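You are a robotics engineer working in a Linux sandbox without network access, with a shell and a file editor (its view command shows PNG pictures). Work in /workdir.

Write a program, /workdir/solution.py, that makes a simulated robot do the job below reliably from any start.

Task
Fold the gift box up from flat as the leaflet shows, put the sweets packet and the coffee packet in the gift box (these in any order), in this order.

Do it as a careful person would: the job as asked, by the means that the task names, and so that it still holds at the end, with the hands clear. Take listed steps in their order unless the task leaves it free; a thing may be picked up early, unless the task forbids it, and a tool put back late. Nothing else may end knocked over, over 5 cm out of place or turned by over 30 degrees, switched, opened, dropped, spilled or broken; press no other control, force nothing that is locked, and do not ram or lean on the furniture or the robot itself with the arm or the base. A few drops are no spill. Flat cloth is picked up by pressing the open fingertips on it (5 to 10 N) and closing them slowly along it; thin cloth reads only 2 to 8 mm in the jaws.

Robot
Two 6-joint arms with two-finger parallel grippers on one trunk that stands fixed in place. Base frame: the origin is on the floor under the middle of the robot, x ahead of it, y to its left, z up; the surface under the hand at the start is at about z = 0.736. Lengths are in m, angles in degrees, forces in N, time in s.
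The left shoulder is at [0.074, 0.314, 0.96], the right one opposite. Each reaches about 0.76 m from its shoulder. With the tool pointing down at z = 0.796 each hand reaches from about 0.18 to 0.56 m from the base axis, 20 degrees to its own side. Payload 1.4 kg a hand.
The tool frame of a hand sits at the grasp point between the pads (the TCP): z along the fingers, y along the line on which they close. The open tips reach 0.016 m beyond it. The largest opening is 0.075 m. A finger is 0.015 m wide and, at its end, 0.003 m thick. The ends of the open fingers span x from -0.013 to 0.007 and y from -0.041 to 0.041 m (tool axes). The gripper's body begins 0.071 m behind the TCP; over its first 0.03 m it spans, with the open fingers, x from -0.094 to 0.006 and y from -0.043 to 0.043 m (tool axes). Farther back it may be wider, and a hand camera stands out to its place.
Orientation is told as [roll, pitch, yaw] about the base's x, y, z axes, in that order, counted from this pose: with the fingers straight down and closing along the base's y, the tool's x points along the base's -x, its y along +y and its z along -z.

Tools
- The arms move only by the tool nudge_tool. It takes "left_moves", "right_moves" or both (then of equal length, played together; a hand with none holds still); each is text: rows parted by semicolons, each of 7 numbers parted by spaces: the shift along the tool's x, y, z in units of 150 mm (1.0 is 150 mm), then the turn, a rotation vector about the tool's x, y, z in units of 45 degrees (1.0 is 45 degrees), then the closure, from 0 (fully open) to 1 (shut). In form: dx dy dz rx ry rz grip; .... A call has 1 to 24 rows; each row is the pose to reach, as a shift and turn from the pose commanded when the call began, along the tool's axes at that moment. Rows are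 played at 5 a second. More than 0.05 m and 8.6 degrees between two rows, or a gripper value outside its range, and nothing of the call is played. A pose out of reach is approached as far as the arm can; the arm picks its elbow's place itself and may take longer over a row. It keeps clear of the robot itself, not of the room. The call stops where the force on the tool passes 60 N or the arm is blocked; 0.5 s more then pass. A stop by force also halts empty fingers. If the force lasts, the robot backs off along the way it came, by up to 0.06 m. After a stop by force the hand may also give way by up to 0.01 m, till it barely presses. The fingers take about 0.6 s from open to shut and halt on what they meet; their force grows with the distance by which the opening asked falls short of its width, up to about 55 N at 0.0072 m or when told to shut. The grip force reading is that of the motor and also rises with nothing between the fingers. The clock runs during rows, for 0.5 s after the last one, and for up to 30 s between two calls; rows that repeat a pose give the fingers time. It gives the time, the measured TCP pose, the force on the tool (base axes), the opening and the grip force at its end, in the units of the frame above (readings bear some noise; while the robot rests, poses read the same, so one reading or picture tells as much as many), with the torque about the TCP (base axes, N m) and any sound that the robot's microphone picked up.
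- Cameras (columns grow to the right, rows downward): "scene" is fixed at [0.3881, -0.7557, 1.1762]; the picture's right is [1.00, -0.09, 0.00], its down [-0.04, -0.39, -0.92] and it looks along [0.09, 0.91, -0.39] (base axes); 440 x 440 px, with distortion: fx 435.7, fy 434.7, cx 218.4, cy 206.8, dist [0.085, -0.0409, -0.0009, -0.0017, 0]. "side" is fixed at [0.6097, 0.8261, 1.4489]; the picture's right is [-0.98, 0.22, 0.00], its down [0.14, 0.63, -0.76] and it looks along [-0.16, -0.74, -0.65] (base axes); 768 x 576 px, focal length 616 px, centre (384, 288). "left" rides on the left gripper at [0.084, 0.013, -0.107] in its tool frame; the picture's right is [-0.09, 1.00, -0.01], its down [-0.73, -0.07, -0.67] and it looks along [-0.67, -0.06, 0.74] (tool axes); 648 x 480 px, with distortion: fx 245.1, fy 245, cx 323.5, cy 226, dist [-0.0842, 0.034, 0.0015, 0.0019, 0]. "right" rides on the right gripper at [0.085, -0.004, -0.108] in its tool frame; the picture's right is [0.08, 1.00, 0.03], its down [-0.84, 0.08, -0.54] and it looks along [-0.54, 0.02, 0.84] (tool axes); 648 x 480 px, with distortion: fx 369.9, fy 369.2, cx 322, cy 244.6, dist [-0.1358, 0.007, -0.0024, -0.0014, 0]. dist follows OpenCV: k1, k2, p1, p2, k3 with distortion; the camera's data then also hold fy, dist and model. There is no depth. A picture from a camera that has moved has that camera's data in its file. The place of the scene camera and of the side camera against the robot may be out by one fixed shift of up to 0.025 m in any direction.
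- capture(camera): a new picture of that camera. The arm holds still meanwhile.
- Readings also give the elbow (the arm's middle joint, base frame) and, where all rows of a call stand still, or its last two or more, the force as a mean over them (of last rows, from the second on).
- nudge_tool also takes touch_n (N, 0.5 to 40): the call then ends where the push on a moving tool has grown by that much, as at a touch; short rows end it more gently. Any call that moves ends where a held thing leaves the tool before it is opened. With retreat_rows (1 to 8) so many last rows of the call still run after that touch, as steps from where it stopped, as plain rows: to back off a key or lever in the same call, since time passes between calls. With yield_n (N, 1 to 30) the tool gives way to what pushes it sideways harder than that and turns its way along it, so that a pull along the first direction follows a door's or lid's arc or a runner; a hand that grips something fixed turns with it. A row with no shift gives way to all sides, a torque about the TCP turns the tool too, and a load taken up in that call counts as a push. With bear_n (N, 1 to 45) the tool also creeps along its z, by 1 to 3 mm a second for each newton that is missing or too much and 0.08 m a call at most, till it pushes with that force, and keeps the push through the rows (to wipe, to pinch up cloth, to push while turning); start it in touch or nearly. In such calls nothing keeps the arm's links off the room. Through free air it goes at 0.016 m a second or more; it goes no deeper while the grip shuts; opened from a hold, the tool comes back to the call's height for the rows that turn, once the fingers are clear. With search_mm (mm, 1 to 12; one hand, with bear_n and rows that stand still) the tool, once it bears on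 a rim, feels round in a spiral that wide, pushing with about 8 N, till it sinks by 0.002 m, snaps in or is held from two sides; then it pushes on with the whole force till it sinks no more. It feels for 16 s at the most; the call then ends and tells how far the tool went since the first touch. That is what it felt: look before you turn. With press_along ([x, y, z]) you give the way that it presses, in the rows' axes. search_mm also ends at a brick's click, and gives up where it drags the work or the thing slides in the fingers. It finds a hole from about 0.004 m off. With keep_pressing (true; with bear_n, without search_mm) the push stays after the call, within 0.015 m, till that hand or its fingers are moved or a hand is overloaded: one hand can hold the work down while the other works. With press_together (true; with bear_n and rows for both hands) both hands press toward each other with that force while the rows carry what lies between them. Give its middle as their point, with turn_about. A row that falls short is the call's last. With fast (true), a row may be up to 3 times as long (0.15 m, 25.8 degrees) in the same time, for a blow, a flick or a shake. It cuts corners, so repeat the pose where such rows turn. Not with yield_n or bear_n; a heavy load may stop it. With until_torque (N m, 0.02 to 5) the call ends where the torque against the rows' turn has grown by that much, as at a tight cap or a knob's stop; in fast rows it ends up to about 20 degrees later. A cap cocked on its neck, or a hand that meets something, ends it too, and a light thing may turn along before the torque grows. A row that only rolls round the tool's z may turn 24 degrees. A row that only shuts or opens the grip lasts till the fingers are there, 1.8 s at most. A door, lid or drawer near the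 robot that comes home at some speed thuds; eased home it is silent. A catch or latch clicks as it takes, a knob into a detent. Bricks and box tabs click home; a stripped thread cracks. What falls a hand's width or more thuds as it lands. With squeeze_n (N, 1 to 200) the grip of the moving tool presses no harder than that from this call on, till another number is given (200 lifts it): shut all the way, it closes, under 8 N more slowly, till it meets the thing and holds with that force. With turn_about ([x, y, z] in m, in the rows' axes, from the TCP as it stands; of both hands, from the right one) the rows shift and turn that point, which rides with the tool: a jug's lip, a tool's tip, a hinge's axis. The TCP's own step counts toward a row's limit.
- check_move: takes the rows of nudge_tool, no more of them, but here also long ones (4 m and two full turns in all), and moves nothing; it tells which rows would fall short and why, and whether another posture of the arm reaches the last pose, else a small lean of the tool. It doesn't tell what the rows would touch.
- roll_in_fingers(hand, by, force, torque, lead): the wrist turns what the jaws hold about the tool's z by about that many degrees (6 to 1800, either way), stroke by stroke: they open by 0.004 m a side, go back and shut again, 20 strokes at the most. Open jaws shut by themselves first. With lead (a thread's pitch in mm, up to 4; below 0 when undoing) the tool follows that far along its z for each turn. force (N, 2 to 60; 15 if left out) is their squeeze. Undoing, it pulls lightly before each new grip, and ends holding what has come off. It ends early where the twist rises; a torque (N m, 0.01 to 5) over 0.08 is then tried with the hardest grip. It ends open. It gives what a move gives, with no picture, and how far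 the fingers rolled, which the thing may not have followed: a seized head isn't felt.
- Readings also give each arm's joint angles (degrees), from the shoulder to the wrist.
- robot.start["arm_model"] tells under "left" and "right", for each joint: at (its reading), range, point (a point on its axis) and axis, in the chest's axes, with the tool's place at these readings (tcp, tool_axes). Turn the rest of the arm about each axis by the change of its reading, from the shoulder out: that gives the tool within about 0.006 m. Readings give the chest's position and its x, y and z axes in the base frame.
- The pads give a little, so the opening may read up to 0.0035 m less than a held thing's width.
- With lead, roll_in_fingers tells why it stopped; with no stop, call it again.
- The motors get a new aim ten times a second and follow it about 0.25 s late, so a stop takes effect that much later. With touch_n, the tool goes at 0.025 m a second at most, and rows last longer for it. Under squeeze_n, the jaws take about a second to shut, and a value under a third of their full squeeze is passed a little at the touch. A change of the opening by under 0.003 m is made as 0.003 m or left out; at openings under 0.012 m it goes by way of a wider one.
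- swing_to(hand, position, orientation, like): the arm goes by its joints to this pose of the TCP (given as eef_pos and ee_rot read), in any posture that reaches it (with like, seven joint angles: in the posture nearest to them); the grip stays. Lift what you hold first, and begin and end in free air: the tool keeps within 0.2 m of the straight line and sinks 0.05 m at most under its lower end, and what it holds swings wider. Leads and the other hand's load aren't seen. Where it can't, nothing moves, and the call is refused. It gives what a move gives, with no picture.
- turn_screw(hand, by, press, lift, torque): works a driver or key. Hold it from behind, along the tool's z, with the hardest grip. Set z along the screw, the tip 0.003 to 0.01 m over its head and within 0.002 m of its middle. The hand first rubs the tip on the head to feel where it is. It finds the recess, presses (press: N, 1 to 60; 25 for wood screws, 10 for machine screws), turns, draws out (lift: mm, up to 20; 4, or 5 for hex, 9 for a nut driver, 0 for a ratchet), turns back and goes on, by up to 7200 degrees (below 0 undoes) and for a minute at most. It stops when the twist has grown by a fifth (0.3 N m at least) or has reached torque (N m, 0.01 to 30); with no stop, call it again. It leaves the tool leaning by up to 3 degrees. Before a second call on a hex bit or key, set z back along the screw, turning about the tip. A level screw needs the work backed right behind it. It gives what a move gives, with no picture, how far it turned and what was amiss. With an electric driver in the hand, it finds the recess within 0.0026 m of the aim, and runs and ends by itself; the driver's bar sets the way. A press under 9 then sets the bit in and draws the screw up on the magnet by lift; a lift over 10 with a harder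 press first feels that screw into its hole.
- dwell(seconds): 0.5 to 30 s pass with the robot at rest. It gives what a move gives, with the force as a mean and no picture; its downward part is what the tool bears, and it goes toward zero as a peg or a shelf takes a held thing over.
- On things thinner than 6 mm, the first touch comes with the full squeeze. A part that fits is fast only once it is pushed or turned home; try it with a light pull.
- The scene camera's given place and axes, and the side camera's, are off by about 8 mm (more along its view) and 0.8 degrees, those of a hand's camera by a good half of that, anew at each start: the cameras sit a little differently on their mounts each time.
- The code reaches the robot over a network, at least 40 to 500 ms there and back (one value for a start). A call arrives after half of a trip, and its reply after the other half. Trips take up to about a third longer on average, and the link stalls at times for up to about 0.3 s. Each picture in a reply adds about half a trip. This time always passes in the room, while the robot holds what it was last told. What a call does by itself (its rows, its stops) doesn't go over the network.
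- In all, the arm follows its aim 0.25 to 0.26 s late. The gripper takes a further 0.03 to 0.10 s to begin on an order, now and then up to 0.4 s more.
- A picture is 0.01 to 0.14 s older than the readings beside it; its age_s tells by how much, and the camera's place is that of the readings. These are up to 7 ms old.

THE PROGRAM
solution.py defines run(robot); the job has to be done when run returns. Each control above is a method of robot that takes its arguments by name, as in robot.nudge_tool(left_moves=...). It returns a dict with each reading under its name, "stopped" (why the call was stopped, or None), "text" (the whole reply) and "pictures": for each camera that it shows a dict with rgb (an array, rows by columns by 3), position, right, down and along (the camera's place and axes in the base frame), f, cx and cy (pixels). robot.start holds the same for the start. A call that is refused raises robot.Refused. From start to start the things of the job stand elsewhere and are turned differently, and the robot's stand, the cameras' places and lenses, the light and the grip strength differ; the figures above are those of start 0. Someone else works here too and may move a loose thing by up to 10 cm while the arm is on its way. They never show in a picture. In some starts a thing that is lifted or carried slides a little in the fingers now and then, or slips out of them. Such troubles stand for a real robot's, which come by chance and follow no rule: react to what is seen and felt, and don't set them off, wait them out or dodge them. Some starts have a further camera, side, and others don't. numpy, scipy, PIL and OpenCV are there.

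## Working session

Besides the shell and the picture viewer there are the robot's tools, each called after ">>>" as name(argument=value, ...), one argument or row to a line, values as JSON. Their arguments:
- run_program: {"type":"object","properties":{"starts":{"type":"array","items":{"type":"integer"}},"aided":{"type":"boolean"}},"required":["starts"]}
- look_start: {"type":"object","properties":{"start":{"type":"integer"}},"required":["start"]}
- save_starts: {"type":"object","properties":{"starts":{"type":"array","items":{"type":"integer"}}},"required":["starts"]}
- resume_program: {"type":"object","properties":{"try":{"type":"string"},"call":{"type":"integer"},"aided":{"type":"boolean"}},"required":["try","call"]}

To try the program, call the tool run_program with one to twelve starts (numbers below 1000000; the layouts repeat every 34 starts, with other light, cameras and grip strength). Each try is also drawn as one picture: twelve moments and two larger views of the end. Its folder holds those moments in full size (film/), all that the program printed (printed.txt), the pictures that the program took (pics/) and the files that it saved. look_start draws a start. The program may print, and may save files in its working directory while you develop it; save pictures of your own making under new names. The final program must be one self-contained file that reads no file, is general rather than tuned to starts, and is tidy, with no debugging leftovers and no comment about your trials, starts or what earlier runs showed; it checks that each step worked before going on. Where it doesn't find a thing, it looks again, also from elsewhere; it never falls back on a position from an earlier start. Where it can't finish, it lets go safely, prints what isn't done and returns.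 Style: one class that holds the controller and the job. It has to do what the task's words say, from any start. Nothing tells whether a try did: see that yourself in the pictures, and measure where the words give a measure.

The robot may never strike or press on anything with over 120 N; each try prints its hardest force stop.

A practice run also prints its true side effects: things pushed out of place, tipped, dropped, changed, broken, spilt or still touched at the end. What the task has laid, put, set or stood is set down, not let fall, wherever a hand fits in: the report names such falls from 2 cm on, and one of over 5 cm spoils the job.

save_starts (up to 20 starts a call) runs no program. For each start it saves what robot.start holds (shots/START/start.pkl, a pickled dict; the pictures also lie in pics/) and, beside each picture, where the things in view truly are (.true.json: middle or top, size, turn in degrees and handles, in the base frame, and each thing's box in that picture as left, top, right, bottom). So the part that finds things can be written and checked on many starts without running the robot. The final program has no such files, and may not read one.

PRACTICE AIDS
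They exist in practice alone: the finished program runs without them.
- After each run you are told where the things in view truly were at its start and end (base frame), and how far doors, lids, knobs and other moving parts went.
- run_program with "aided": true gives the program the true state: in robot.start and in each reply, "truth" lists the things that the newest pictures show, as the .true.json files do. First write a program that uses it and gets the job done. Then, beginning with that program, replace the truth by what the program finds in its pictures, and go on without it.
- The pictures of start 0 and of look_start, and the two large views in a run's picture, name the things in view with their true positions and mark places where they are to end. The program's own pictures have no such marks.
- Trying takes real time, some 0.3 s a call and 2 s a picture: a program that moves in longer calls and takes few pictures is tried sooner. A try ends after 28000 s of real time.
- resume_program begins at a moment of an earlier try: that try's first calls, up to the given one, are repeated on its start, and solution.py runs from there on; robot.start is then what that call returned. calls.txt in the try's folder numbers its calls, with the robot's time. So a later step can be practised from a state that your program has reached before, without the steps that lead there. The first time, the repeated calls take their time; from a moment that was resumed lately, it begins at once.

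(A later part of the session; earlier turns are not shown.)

```bash
cd /workdir && sed -n 1400,1644p solution.py
```

```text
        def behind(angle, push=0, clear=0):
            under_edge = WALL_HEIGHT * cos(angle) + 7, WALL_HEIGHT * sin(angle) - 14
            x, z = under_edge if angle < 90 else (47 * cos(angle), 47 * sin(angle))
            force = push * np.array([-wall * sin(angle), 0, cos(angle)])
            return self.at((wall * (WALL_CREASE + x + clear), 50, CARD + z), across(LEFT), 0, force)

        start = self.angle("wall", wall)
        self.travel({LEFT: raised(behind(start, clear=12), 50)})
        self.doubt([("wall", wall)], [86], range(30, 120, 3))
        for side in SIDES:
            self.doubt([("ear", wall, side)], [-10], range(-51, 6, 3))
        self.move(LEFT, behind(start, clear=12), free=True)
        self.push(LEFT, behind(start), behind(95, 3), step=6)
        for push in np.linspace(4, 18, 12):
            x, _, z = carry(inverse(self.on_table(self.place())) @ self.tool(LEFT), TIP)
            reached = np.arctan2(z - CARD, wall * x - WALL_CREASE) / RAD
            if reached > (145 if start < 72 else 149):
                break
            self.push(LEFT, behind(max(reached + 8, 100), push), step=5, force_step=2)
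        self.push(LEFT, self.aim(LEFT), hold=15)
        self.push(LEFT, *(behind(angle, 1) for angle in np.linspace(140, 80, 6)), behind(80, clear=8))
        self.look()

    # ---------------------------------------------------------------- the ears and the ends

    def fold_ear(self, wall, side):
        """Pushes an ear far round, so that it springs back to stand across the box's end."""
        self.hold(-side, wall)
        lean = rot(wall * (90 - max(75, self.angle("wall", wall))) * Y)

        def behind(angle):
            offset = lean @ rot(side * wall * angle * Z) @ (wall * (5 + 8 * abs(sin(angle))), side * 40, 38)
            return self.at((wall * WALL_CREASE, side * EAR_CREASE, CARD / 2) + offset, across(side, 22), 0)

        start = self.angle("ear", wall, side) - 25
        self.travel({side: raised(behind(start), 50)})
        self.doubt([("ear", wall, side)], [88], range(-51, 130, 3))
        self.move(side, behind(start), free=True)
        self.move(side, *(behind(angle) for angle in np.linspace(start, 155, 18)), hold=18)
        self.move(side, *(behind(angle) for angle in range(145, 55, -15)))
        self.look()

    def at_end(self, side, out, height, lean, opening=0, force=(0, 0), finger=1):
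        """A way point for the outer (1) or inner (-1) fingertip, the hand leaning out over the end."""
        return self.at((3 * max(0, lean - 45) - 8, side * out, height), rot(-side * lean * X) @ facing(0), opening,
                       (0, side * force[0], force[1]), fingertip(side * finger, opening))

    def doubt_end(self, side):
        shapes = (0, 0), (20, 25), (20, 55), (18, 82), (55, 10), (55, 35), (50, 60), (90, 5)
        self.doubt([(part, side) for part in ("outer", "top", "inner")], (90, 75, 103),
                   [(outer, *shape) for outer in range(0, 71, 5) for shape in shapes] + [(85, 75, 103), (90, 75, 103)])

    def raise_end(self, side, bent):
        """Tips the box to get a finger under its end flap, and pushes the outer wall upright.

        A straight flap is first swung up by its end, until it stays raised enough to reach the outer wall.
        """
        held, under = self.aim(-side), 160 if bent else 215
        self.travel({side: self.at_end(side, 280, 90, 55)})
        self.move_both({-side: [raised(held, 35)], side: [self.at_end(side, 255, 12, 55)]}, free=True)
        self.follow_holder()
        self.move(side, self.at_end(side, under, 6, 55), step=12)
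        self.move_both({-side: [held], side: [self.at_end(side, under - 10, 28, 55)]}, step=8)
        if not bent:
            self.push(side, *(self.at_end(side, *spot, 55) for spot in ((185, 60), (152, 82), (128, 88))),
                      step=10, hold=10)
            self.push(side, *(self.at_end(side, *spot, 55) for spot in ((165, 72), (195, 40), (160, 17))), step=12)
        self.push(side, self.at_end(side, 146, 29, 55), self.at_end(side, 130, 41, 55),
                  self.at_end(side, END_CREASE, 44, 55, force=(-3, 0)), step=8, hold=15)

    def rolling(self, side, bend):
        """A way point with one finger on the inner wall, bent over so far, and one backing the outer wall."""
        out = END_CREASE - END_TOP * sin(bend / 2) - 41 * sin(bend) + CARD * cos(bend)
        height = CARD / 2 + END_HEIGHT + END_TOP * cos(bend / 2) + 41 * cos(bend) + CARD * sin(bend)
        lean = np.interp(bend, (0, 90, 130), (45, 25, 0))
        return self.at_end(side, out, height, lean, (117 - out) / cos(lean),
                           (-2.5 * cos(bend), -2.5 * sin(bend)), finger=-1)

    def roll_straight_end(self, side):
        self.push(side, self.at_end(side, 118, 60, 50), self.at_end(side, 120, 97, 45), step=10)
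        self.push(side, *(self.rolling(side, bend) for bend in np.arange(0, 136, 3.75)), hold=4)

    def roll_sprung_end(self, side):
        """One finger stands the outer wall up, the other plunges down close to it, which bends the top crease most."""
        self.travel({side: self.at_end(side, 185, 100, 45, 60)})
        self.move(side, self.at_end(side, 180, 22, 45, 60), free=True)
        self.push(side, self.at_end(side, 140, 28, 45, 60), self.at_end(side, END_CREASE, 42, 40, 48, (-3, 0)), step=10)
        plunge = (END_CREASE, 50, 38, 33, (-3, 0)), (109, 35, 20, 28, (-2, -5)), (111, 20, 0, 28, (0, -3))
        self.push(side, *(self.at_end(side, *stage) for stage in plunge), step=4, turn_step=3, hold=3)

    def roll_end_over(self, side):
        """Stands the outer wall up and rolls the inner wall over the ears, also if it was bent before."""
        lying = self.angle("outer", side) < 25
        bent = self.angle("top", side) + self.angle("inner", side) > 60
        if lying:
            self.fold_ears(side)
        self.hold(-side, FAR, -side * 50)
        self.doubt_end(side)
        if lying or not bent:
            self.raise_end(side, bent)
        if not (lying and bent):
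            (self.roll_sprung_end if bent else self.roll_straight_end)(side)
            self.push(side, self.at_end(side, 114, 14, 0, 36, (0, -3)), step=4, hold=6)
            if self.width(side) > 44:
                raise RuntimeError("the inner wall has jammed")
            self.seat_tabs(side)
        self.look()

    def seat_tabs(self, side):
        """Shuts the jaws slowly while they stroke down the double wall, so that its tabs catch in their slots."""
        def astride(height, opening, push=0):
            return self.at_end(side, 107 + opening / 2, height, 0, opening, (0, -push))

        self.move(side, *(self.at_end(side, 114, 12, 0, opening, (0, -2)) for opening in np.linspace(33, 13.2, 7)),
                  hold=2)
        for delay in (2, 3, 1) * 3:
            if self.clicks:
                break
            self.move(side, astride(26, 13.2, -4), step=8, hold=2)
            stroke = enumerate(np.linspace((24, -2), (10, 3), 5))
            self.move(side, *(astride(height, 13.2 if row < delay else 9.3, push) for row, (height, push) in stroke),
                      hold=3, squeeze_n=16)
            self.move(side, astride(14, 9.3), astride(14, 13.2), hold=2, squeeze_n=200)
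        self.move(side, astride(14, 26), hold=2)

    def press_end_home(self, side):
        """Presses on a rolled end's top, the fingertips staggered across its inner edge, until the tabs click."""
        tops = [self.at((0, side * (END_CREASE - inset), END_HEIGHT + 4), facing(side * 35), 11) for inset in (8, 12)]
        self.withdraw({side: raised(tops[0], 25)})
        landed = False
        for top, press in zip(tops, (19, 15)):
            self.move(side, raised(top, 8), free=True)
            self.move(side, top, changed(top, force=-press * Z), force_step=2.5, hold=8)
            landed |= self.lag(side)[2] < 20
            self.move(side, top, raised(top, 8), force_step=6)
        if landed and self.clicks:
            self.note_locked(side)
        else:
            self.doubt_end(side)
        self.look()

    def stays_rolled(self, side):
        return self.clicks or self.angle("outer", side) > 75

    def lock_end(self, side):
        self.achieve(f"rolling the {SIDE_NAME[side]} end over", lambda: self.stays_rolled(side),
                     lambda: self.roll_end_over(side), 6)
        self.hold(-side, FAR, -side * 50)
        self.press_end_home(side)
        if self.stays_rolled(side) and not self.clicks:
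            self.withdraw({side: self.at_end(side, 122, 85, 0, 35)})
            self.doubt_end(side)
            self.move(side, self.at_end(side, 120, 20, 0, 35), step=8)
            self.seat_tabs(side)
            self.look()

    # ---------------------------------------------------------------- the job

    def let_go(self):
        """Opens both hands and takes them up and apart, whatever they were doing.

        A carried packet is lowered first, and the hand that holds the box goes last.
        """
        order = sorted(SIDES, key=lambda side: side not in self.free_sides())
        carrying = self.carried is not None
        self.holder = self.carried = None
        for side in order * 2:
            tool = self.tool(side)
            tip, turn = carry(tool, TIP), tool[:3, :3]
            if carrying and self.squeeze(side) > 1.5:
                tip[2] = self.table() + 9
            opening, missing = min(OPEN, self.width(side) + 24), self.table() + 95 - tip[2]
            above = tip + missing * Z
            if missing > 15:
                try:
                    self.move(side, key(tip, turn), *[key(tip, turn, opening)] * 4, key(above, turn),
                              key(above + 50 * side * Y * (side * tip[1] < 250), turn), step=15, squeeze_n=200)
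                except RuntimeError as trouble:
                    print(f"While letting go: {trouble}")
        for side in SIDES:
            self.synchronise(side)
        for crease in filter(lambda name: name[0] in ("wall", "ear") and self.angle(*name) > 20, PANELS):
            self.doubt([crease], [self.angle(*crease)], range(0, 130, 3))

    def achieve(self, goal, done, action, tries=4):
        """Repeats an action until its goal is seen to be reached."""
        for _ in range(tries):
            if done():
                return
            try:
                action()
            except RuntimeError as trouble:
                print(f"Setback with {goal}: {trouble}")
                self.let_go()
                self.look_round()
        if not done():
            raise RuntimeError(f"{goal} did not succeed")

    def prepare(self):
        self.calibrate()
        self.look_round()
        self.note_table_edge()

    def make_room(self):
        for name in PACKETS:
            self.achieve(f"putting the {name} aside",
                         lambda: self.distance_aside(name, self.station()) >= self.clear_of_work(),
                         lambda: self.put_aside(name, self.pick_up(name)))
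        self.look()

    def raise_walls(self):
        self.achieve("raising the long walls", lambda: all(map(self.stands, WALLS)), self.raise_wall, 30)
        self.achieve("creasing the near wall", lambda: self.angle("wall", NEAR) > 80, lambda: self.push_wall_over(NEAR))

    def fold_ears(self, *sides):
        for wall, side in ((FAR, LEFT), (NEAR, LEFT), (NEAR, RIGHT), (FAR, RIGHT)):
            if side in (sides or SIDES):
                self.achieve(f"folding the {WALL_NAME[wall]} {SIDE_NAME[side]} ear",
                             lambda: self.angle("ear", wall, side) > 72, lambda: self.fold_ear(wall, side))

    def fold_ends(self):
        for side in (RIGHT, LEFT):
            self.clicks = 0
            self.achieve(f"locking the {SIDE_NAME[side]} end", lambda: side in self.locked, lambda: self.lock_end(side))
        self.release()

    def pack_packets(self):
        self.achieve("packing the packets", lambda: len(self.packed) == len(PACKETS),
                     lambda: self.pack(next(name for name in PACKETS if name not in self.packed)), 10)

    def work(self):
        steps = [self.prepare, self.make_room, self.raise_walls, self.fold_ears, self.fold_ends, self.pack_packets]
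        try:
            while steps:
                steps[0]()
                steps.pop(0)
            print("The box is folded and both packets are in it.")
        except RuntimeError as trouble:
            self.let_go()
            print(f"Stopped: {trouble}. Not done: " + ", ".join(step.__name__.replace("_", " ") for step in steps))


def run(robot):
    GiftBoxPacker(robot).work()
```

```bash
cd /workdir && ls runs | tail -20; cat dev/cfg.py; cat dev/lg.sh; cat dev/res.py; cat dev/devrun.py; tail -40 dev/exp.py
```

```text
149_start213
149_start215
149_start230
150_start206
151_start206
152_start216
152_start217
152_start218
152_start219
152_start220
152_start221
152_start222
152_start224
152_start225
152_start226
152_start227
152_start240
153_start240
154_start240
155_start240
NOSIDE=lambda n:False
TRUTH=False
STOP='fold_ends'
SNAP=()
EXP='both'
GO_ON=False
DEC=1
POS='sweets'
#!/bin/bash
# lg.sh [side to drop]: last run's log, short
cd /workdir; d=$(ls -d runs/[0-9]* | tail -1); grep -v '^ALL\|^STRIDES\|^cams\|^resumed' $d/log.txt | sed -E "s/ ${1:-R}\[[^]]*\]//g; s/!! stopped in (row [0-9]+).*left the tool.*/LT \1/" | cut -c1-170
"""res.py RUN K: prepare resuming from snapshot K"""
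import sys,pickle; sys.path.insert(0,'/workdir/dev')
run,k=sys.argv[1],int(sys.argv[2]); f=open(f'/workdir/runs/{run}/states.pkl','rb'); S=pickle.load(f)
if isinstance(S,list): S=S[k][1]
else:
    for _ in range(k): S=pickle.load(f)
pickle.dump(S,open('/workdir/tmp/state.pkl','wb')); t=S['reading']['time']
L=[l.split() for l in open(f'/workdir/runs/{run}/calls.txt') if l[0].isdigit()]
print('time',t,[l for l in L if abs(float(l[1])-t)<0.35 and 'capture' not in l])
"""logging / resuming subclass"""
import sys,os,pickle,copy,time,glob,importlib,traceback,builtins
sys.path.insert(0,'/workdir/dev')
import prog
from prog import *
import cfg
I=lambda v:str(np.round(v).astype(int).tolist()).replace(' ','')
ORDER=[('wall',-1),('wall',1)]+[c for s in SIDES for c in(('ear',-1,s),('ear',1,s),('outer',s),('top',s),('inner',s))]
def fmt(a):
    g=lambda i,j:','.join('-' if a.get(c) is None else f'{a[c]:.{cfg.DEC if c[0] in ("outer","top","inner") and a[c]>30 else 0}f}' for c in ORDER[i:j]).replace('-0','0')
    return f"W[{g(0,2)}] L[{g(2,4)}|{g(4,7)}] R[{g(7,9)}|{g(9,12)}]".replace('|0,0,0','').replace(' L[0,0]','').replace(' R[0,0]','')
class Spy:
    def __init__(s,robot,dev): s._r=robot; s._d=dev; s.start=robot.start; s.Refused=robot.Refused
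    def __getattr__(s,n):
        def f(**k):
            r=getattr(s._r,n)(**k); s._d.heard(r); return r
        return f
class Dev(GiftBoxPacker):
    def __init__(s,robot):
        s.f=open('log.txt','a'); s.th={}; s.names={}; s.fresh=set(); s.stage=0; s.nlook=0; s.t0=time.time(); s.states=[]
        prog.print=lambda *a:s.log('PRINT',*a)
        if robot.start['time']>0.05:
            S=pickle.load(open('/workdir/tmp/state.pkl','rb')); s.carried=None; s.upright=dict.fromkeys(PACKETS,False); s.slips=dict.fromkeys(SIDES,0); s.__dict__.update(S); s.robot=Spy(robot,s); s.views=[]; s.log('resumed',S['reading']['time'],robot.start['time'])
        else:
            super().__init__(Spy(robot,s))
        n=int(os.getcwd().rsplit('start',1)[1]) if 'start' in os.getcwd() else 0
        if cfg.NOSIDE(n): s.fixed_cameras=['scene']
        s.log('cams',s.fixed_cameras); s.heard(robot.start)
    def log(s,*a): print(*a,file=s.f); s.f.flush()
    def heard(s,r):
        if 'truth' in r:
            s.fresh={t['name'] for t in r['truth']}; s.th.update({t['name']:t for t in r['truth']})
        for l in r['text'].split('\n'):
            if not l.startswith(('left_','right_','chest','time','left joints','right joints','taken','stops so far')): s.log('   !!',l[:200])
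    def true_place(s):
        t=s.th['gift box']; y0=s.place()[2]; y=t['yaw']-90; a,c='gift box left outer wall','gift box right outer wall'
        if a in s.fresh and c in s.fresh:
            d=np.array(s.th[a]['pivot'])-s.th[c]['pivot']; y=np.degrees(np.arctan2(d[1],d[0]))-90
        return np.array([t['centre'][0]*1e3,t['centre'][1]*1e3,(y-y0+90)%180-90+y0])
    def true_angles(s):
        B=inverse(s.on_table(s.true_place())); o={}
        for n,t in s.th.items():
            if 'now' not in t: continue
            if n in s.fresh:
                x,y=(int(v) for v in np.sign(carry(B,np.array(t['pivot'])*1e3)[:2]))
                s.names[n]=('ear',x,y) if 'ear' in n else ('outer',y) if 'outer' in n else ('top',y) if 'top' in n else ('inner',y) if 'inner' in n else ('wall',x)
            if n in s.names: o[s.names[n]]=t['now']
        return o
    def note(s,tag,side):
        if tag=='stride':
            s.strides=getattr(s,'strides',[])+[f"{s.width(side):.1f}"+(f"@{s.squeeze(side):.1f}" if s.squeeze(side)>0.5 else '')]; return
        if tag=='gripped': s.log('ALL',*s.strides); s.log('STRIDES',len(s.strides),*s.strides[-7:],'W',[t['size'][1] for n,t in sorted(s.th.items()) if 'packet' in n]); s.strides=[]
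        if tag in('tilt','pre'):
            force,torque=(s.read(side,n)@s.read_pose(side)[:3,:3] for n in('force','wrist_torque'))
            wall=np.sign(carry(inverse(s.on_table(s.place()))@s.tool(side),TIP)[0])
            tag+=f" c{side*wall*(1000*torque-np.cross(TIP,force))[0]/min(force[2],-10):.0f}"
        s.keep(tag,False); o=f"  {len(s.states)-1}[{tag}] {s.reading['time']:.0f}s "; B=s.on_table(s.place())
        if 'gift box' in s.th: o+=f"m{I(s.true_place()+s.err-s.place())}"+(f" tilt{s.th['gift box']['tilt']}" if s.th['gift box']['tilt'] else '')+' '+fmt(s.true_angles())
        if s.carried is not None or tag=='gripped': o=o.split(' m[')[0]+' '+' '.join(f"{n[0]}{I(np.array(t['centre'])*1e3-s.table()*Z)}t{t['tilt']}" for n,t in s.th.items() if 'packet' in n)
        s.log(o+f" |{SIDE_NAME[side][0]} {I(carry(inverse(B)@s.tool(side),s.arms[side].point))} lag{I(s.lag(side))} F{I(s.read(side,'force'))} w{s.width(side):.0f} g{s.read(side,'grasp_force'):.1f}")
        if tag in cfg.SNAP: s.robot.capture(camera=s.fixed_cameras[-1])
    def view(s,name,picture):
        v=super().view(name,picture); v.pic={**picture,'rgb':cv2.imencode('.png',picture['rgb'])[1]}
        v.arm=copy.deepcopy(s.arms.get(name)); return v
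    def snapshot(s):
        d={k:v for k,v in vars(s).items() if k not in('robot','f','views','states','t0','grasp','note','seat_tabs')}; d['reading']={k:v for k,v in s.reading.items() if k!='pictures'}; return copy.deepcopy(d)
    def record(s,kind,views,args,snap):
        s.nlook+=1; pickle.dump(dict(kind=kind,snap=snap,args=args,pics=[(v.name,v.pic,v.arm) for v in views]),open(f'look{s.nlook:03d}.pkl','wb'))
    def locate_box(s,*a,**k):
        s.record('box',s.views,(a,k),s.snapshot()); q=super().locate_box(*a,**k); o=f"look{s.nlook} {s.reading['time']:.0f}s q{q:.2f} {I(s.place())} {fmt({c:s.angle(*c) for c in ORDER})}"
        if 'gift box' in s.th:
            s.err=s.place()-s.true_place(); T=s.true_angles(); o+=f" err{I(s.err)} z{s.table()-s.th['gift box']['foot_top_z'][0]*1e3:.0f}"
            if max([abs(s.angle(*c)-v) for c,v in T.items()]+[0])>4: o+=' TRUE '+fmt(T)
            if cfg.TRUTH:
                for c,v in T.items(): s.state[SLOT[c]]=v
                q=1
        s.log(o); return q
    def perr(s,name):
        t=s.th.get(name+' packet')
        if not t: return ''
        d=s.packets[name]-[t['centre'][0]*1e3,t['centre'][1]*1e3,t['yaw']]; d[2]=(d[2]+90)%180-90; return f'err{I(d)}'+(f" tilt{t['tilt']}" if t['tilt'] else '')
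    def locate_packet(s,name,views,*a):
        s.record('packet',views,(name,a),s.snapshot()); o=super().locate_packet(name,views,*a); s.scores=getattr(s,'scores',[])[-2:]+[round(o[1]/len(views),2)]; return o
    def find_packet(s,name,**k): super().find_packet(name,**k); s.log(f'find{s.nlook}',name,I(s.packets[name]),s.scores,s.perr(name))
    def look_under_hand(s,name,side):
        o=super().look_under_hand(name,side); s.log(f'under{s.nlook}',name,I(s.packets[name]),s.scores[-1],s.perr(name)); return o
    def note_table_edge(s): super().note_table_edge(); s.log('edge',round(s.table_edge),'offsets',*[s.offsets(h).round(1) for h in SIDES],*[I(s.state[SLOT['mount',h]][:3]) for h in SIDES])
    def keep(s,goal,say=True):
        f=open('states.pkl','ab'); pickle.dump(s.snapshot(),f); f.close(); s.states.append(goal)
        if say: s.log(f'== {len(s.states)-1} {goal}')
    def achieve(s,goal,done,action,*a):
        def act():
            s.keep(goal)
            if s.states.count(goal)>(16 if 'rais' in goal or 'packing' in goal else 2 if 'roll' in goal else 4): raise KeyError('dev limit')
            action()
        return super().achieve(goal,done,act,*a)
    def work(s):
        names=['prepare','make_room','raise_walls','fold_ears','fold_ends','pack_packets']
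        try:
            if cfg.EXP:
                import exp; getattr(exp,cfg.EXP)(s)
                if not cfg.GO_ON: return
            while s.stage<len(names):
                getattr(s,names[s.stage])(); s.stage+=1
                if names[s.stage-1]==cfg.STOP: s.keep('end'); break
            s.log('DONE')
        except RuntimeError as e: s.log('GAVE UP',e); s.let_go()
        except KeyError as e: s.log('GAVE UP',e)
        except Exception: s.log(traceback.format_exc()[-900:])
        s.log(f"time {s.reading['time']:.0f} real {time.time()-s.t0:.0f} cpu {time.process_time():.0f}")
        for k in ((END_CREASE,53,38,w+5,(-3,0)),(END_CREASE,46,30,w+3,(-3,-5)),(109,35,20,w+1,(-2,-6)),(110,26,10,w,(-1,-5)),(111,16,0,w,(0,-3))):
            s.push(side,s.at_end(side,*k),step=4,turn_step=3,hold=3); s.note('pl',side)
        s.push(side,s.at_end(side, 114, 14, 0, 36, (0, -3)), step=4, hold=2); s.note('deep',side); s.grip(side,60); s.look()
    s.keep('end')
def plunge2(s,side=LEFT):
    for w in (26,26,26):
        s.keep('plunge'); s.hold(-side,FAR,-side*50); s.doubt_end(side)
        s.travel({side: s.at_end(side, 185, 100, 45, 60)})
        s.move(side, s.at_end(side, 180, 22, 45, 60), free=True)
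        s.push(side,s.at_end(side, 140, 28, 45, 60), s.at_end(side, END_CREASE, 42, 40, 48, (-3, 0)),step=10); s.note('ahead',side)
        s.push(side,*(s.at_end(side,*k) for k in ((END_CREASE,50,38,33,(-3,0)),(109,35,20,28,(-2,-5)),(111,20,0,28,(0,-3)))),step=4,turn_step=3,hold=3); s.note('pl',side)
        s.push(side,s.at_end(side, 114, 14, 0, 36, (0, -3)), step=4, hold=6); s.note('deep',side); s.grip(side,60); s.look()
    relock(s)
def carrytest(s,side=RIGHT,name='coffee'):
    old={h:s.read_joints(h) for h in SIDES}; s.reading=s.robot.start
    for h in SIDES: arm=s.arms[h]; d=s.read_joints(h)-old[h]; arm.goal=arm.goal+d; arm.motors=arm.motors+d
    H=SIDE_NAME[side]
    def st(tag):
        s.robot.capture(camera=H); t=s.th[name+' packet']; P=pose(np.array(t['centre'])*1e3,rot(t['yaw']*Z)); T=inverse(P)@s.tool(side)
        s.log(tag,t['centre'],t['yaw'],t['tilt'],t['size'],'tip',I(carry(T,TIP)),'y',T[:3,1].round(2),s.width(side),s.squeeze(side))
    s.log(s.reading['text'][-700:]); st('start')
    for _ in range(3): s.reading=s.robot.dwell(seconds=2); st('dwell')
def repack(s):
    s.reading=s.robot.start; s.carried=None
    for h in SIDES: s.take_up_reading(h); s.arms[h].opening=OPEN; s.synchronise(h)
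    s.look_round(); s.pack_packets()
def folded(s):
    s.reading=s.robot.start
    for h in SIDES: s.note_locked(h); s.take_up_reading(h)
    s.assume('box',(392,0,0),(50,50,20)); s.err=np.zeros(3)
def repack2(s):
    folded(s); repack(s)
def tipped(s):
    folded(s); s.arms[LEFT].opening=s.width(LEFT); s.carried=key(9*Z,facing(0,20)).pose; s.packets['sweets']=np.array([392.,190,0])
    s.note(f"cover {s.cover_in_jaws('sweets',LEFT):.2f}",LEFT); s.robot.capture(camera='side')
    try: s.lay_flat('sweets',LEFT,80)
    except RuntimeError as e: s.log(e)
    s.let_go(); s.look_round(); s.pack_packets()
def both(s,side=RIGHT):
    adopt(s,side); s.keep('adopted'); s.roll_end_over(side); s.keep('end')
```

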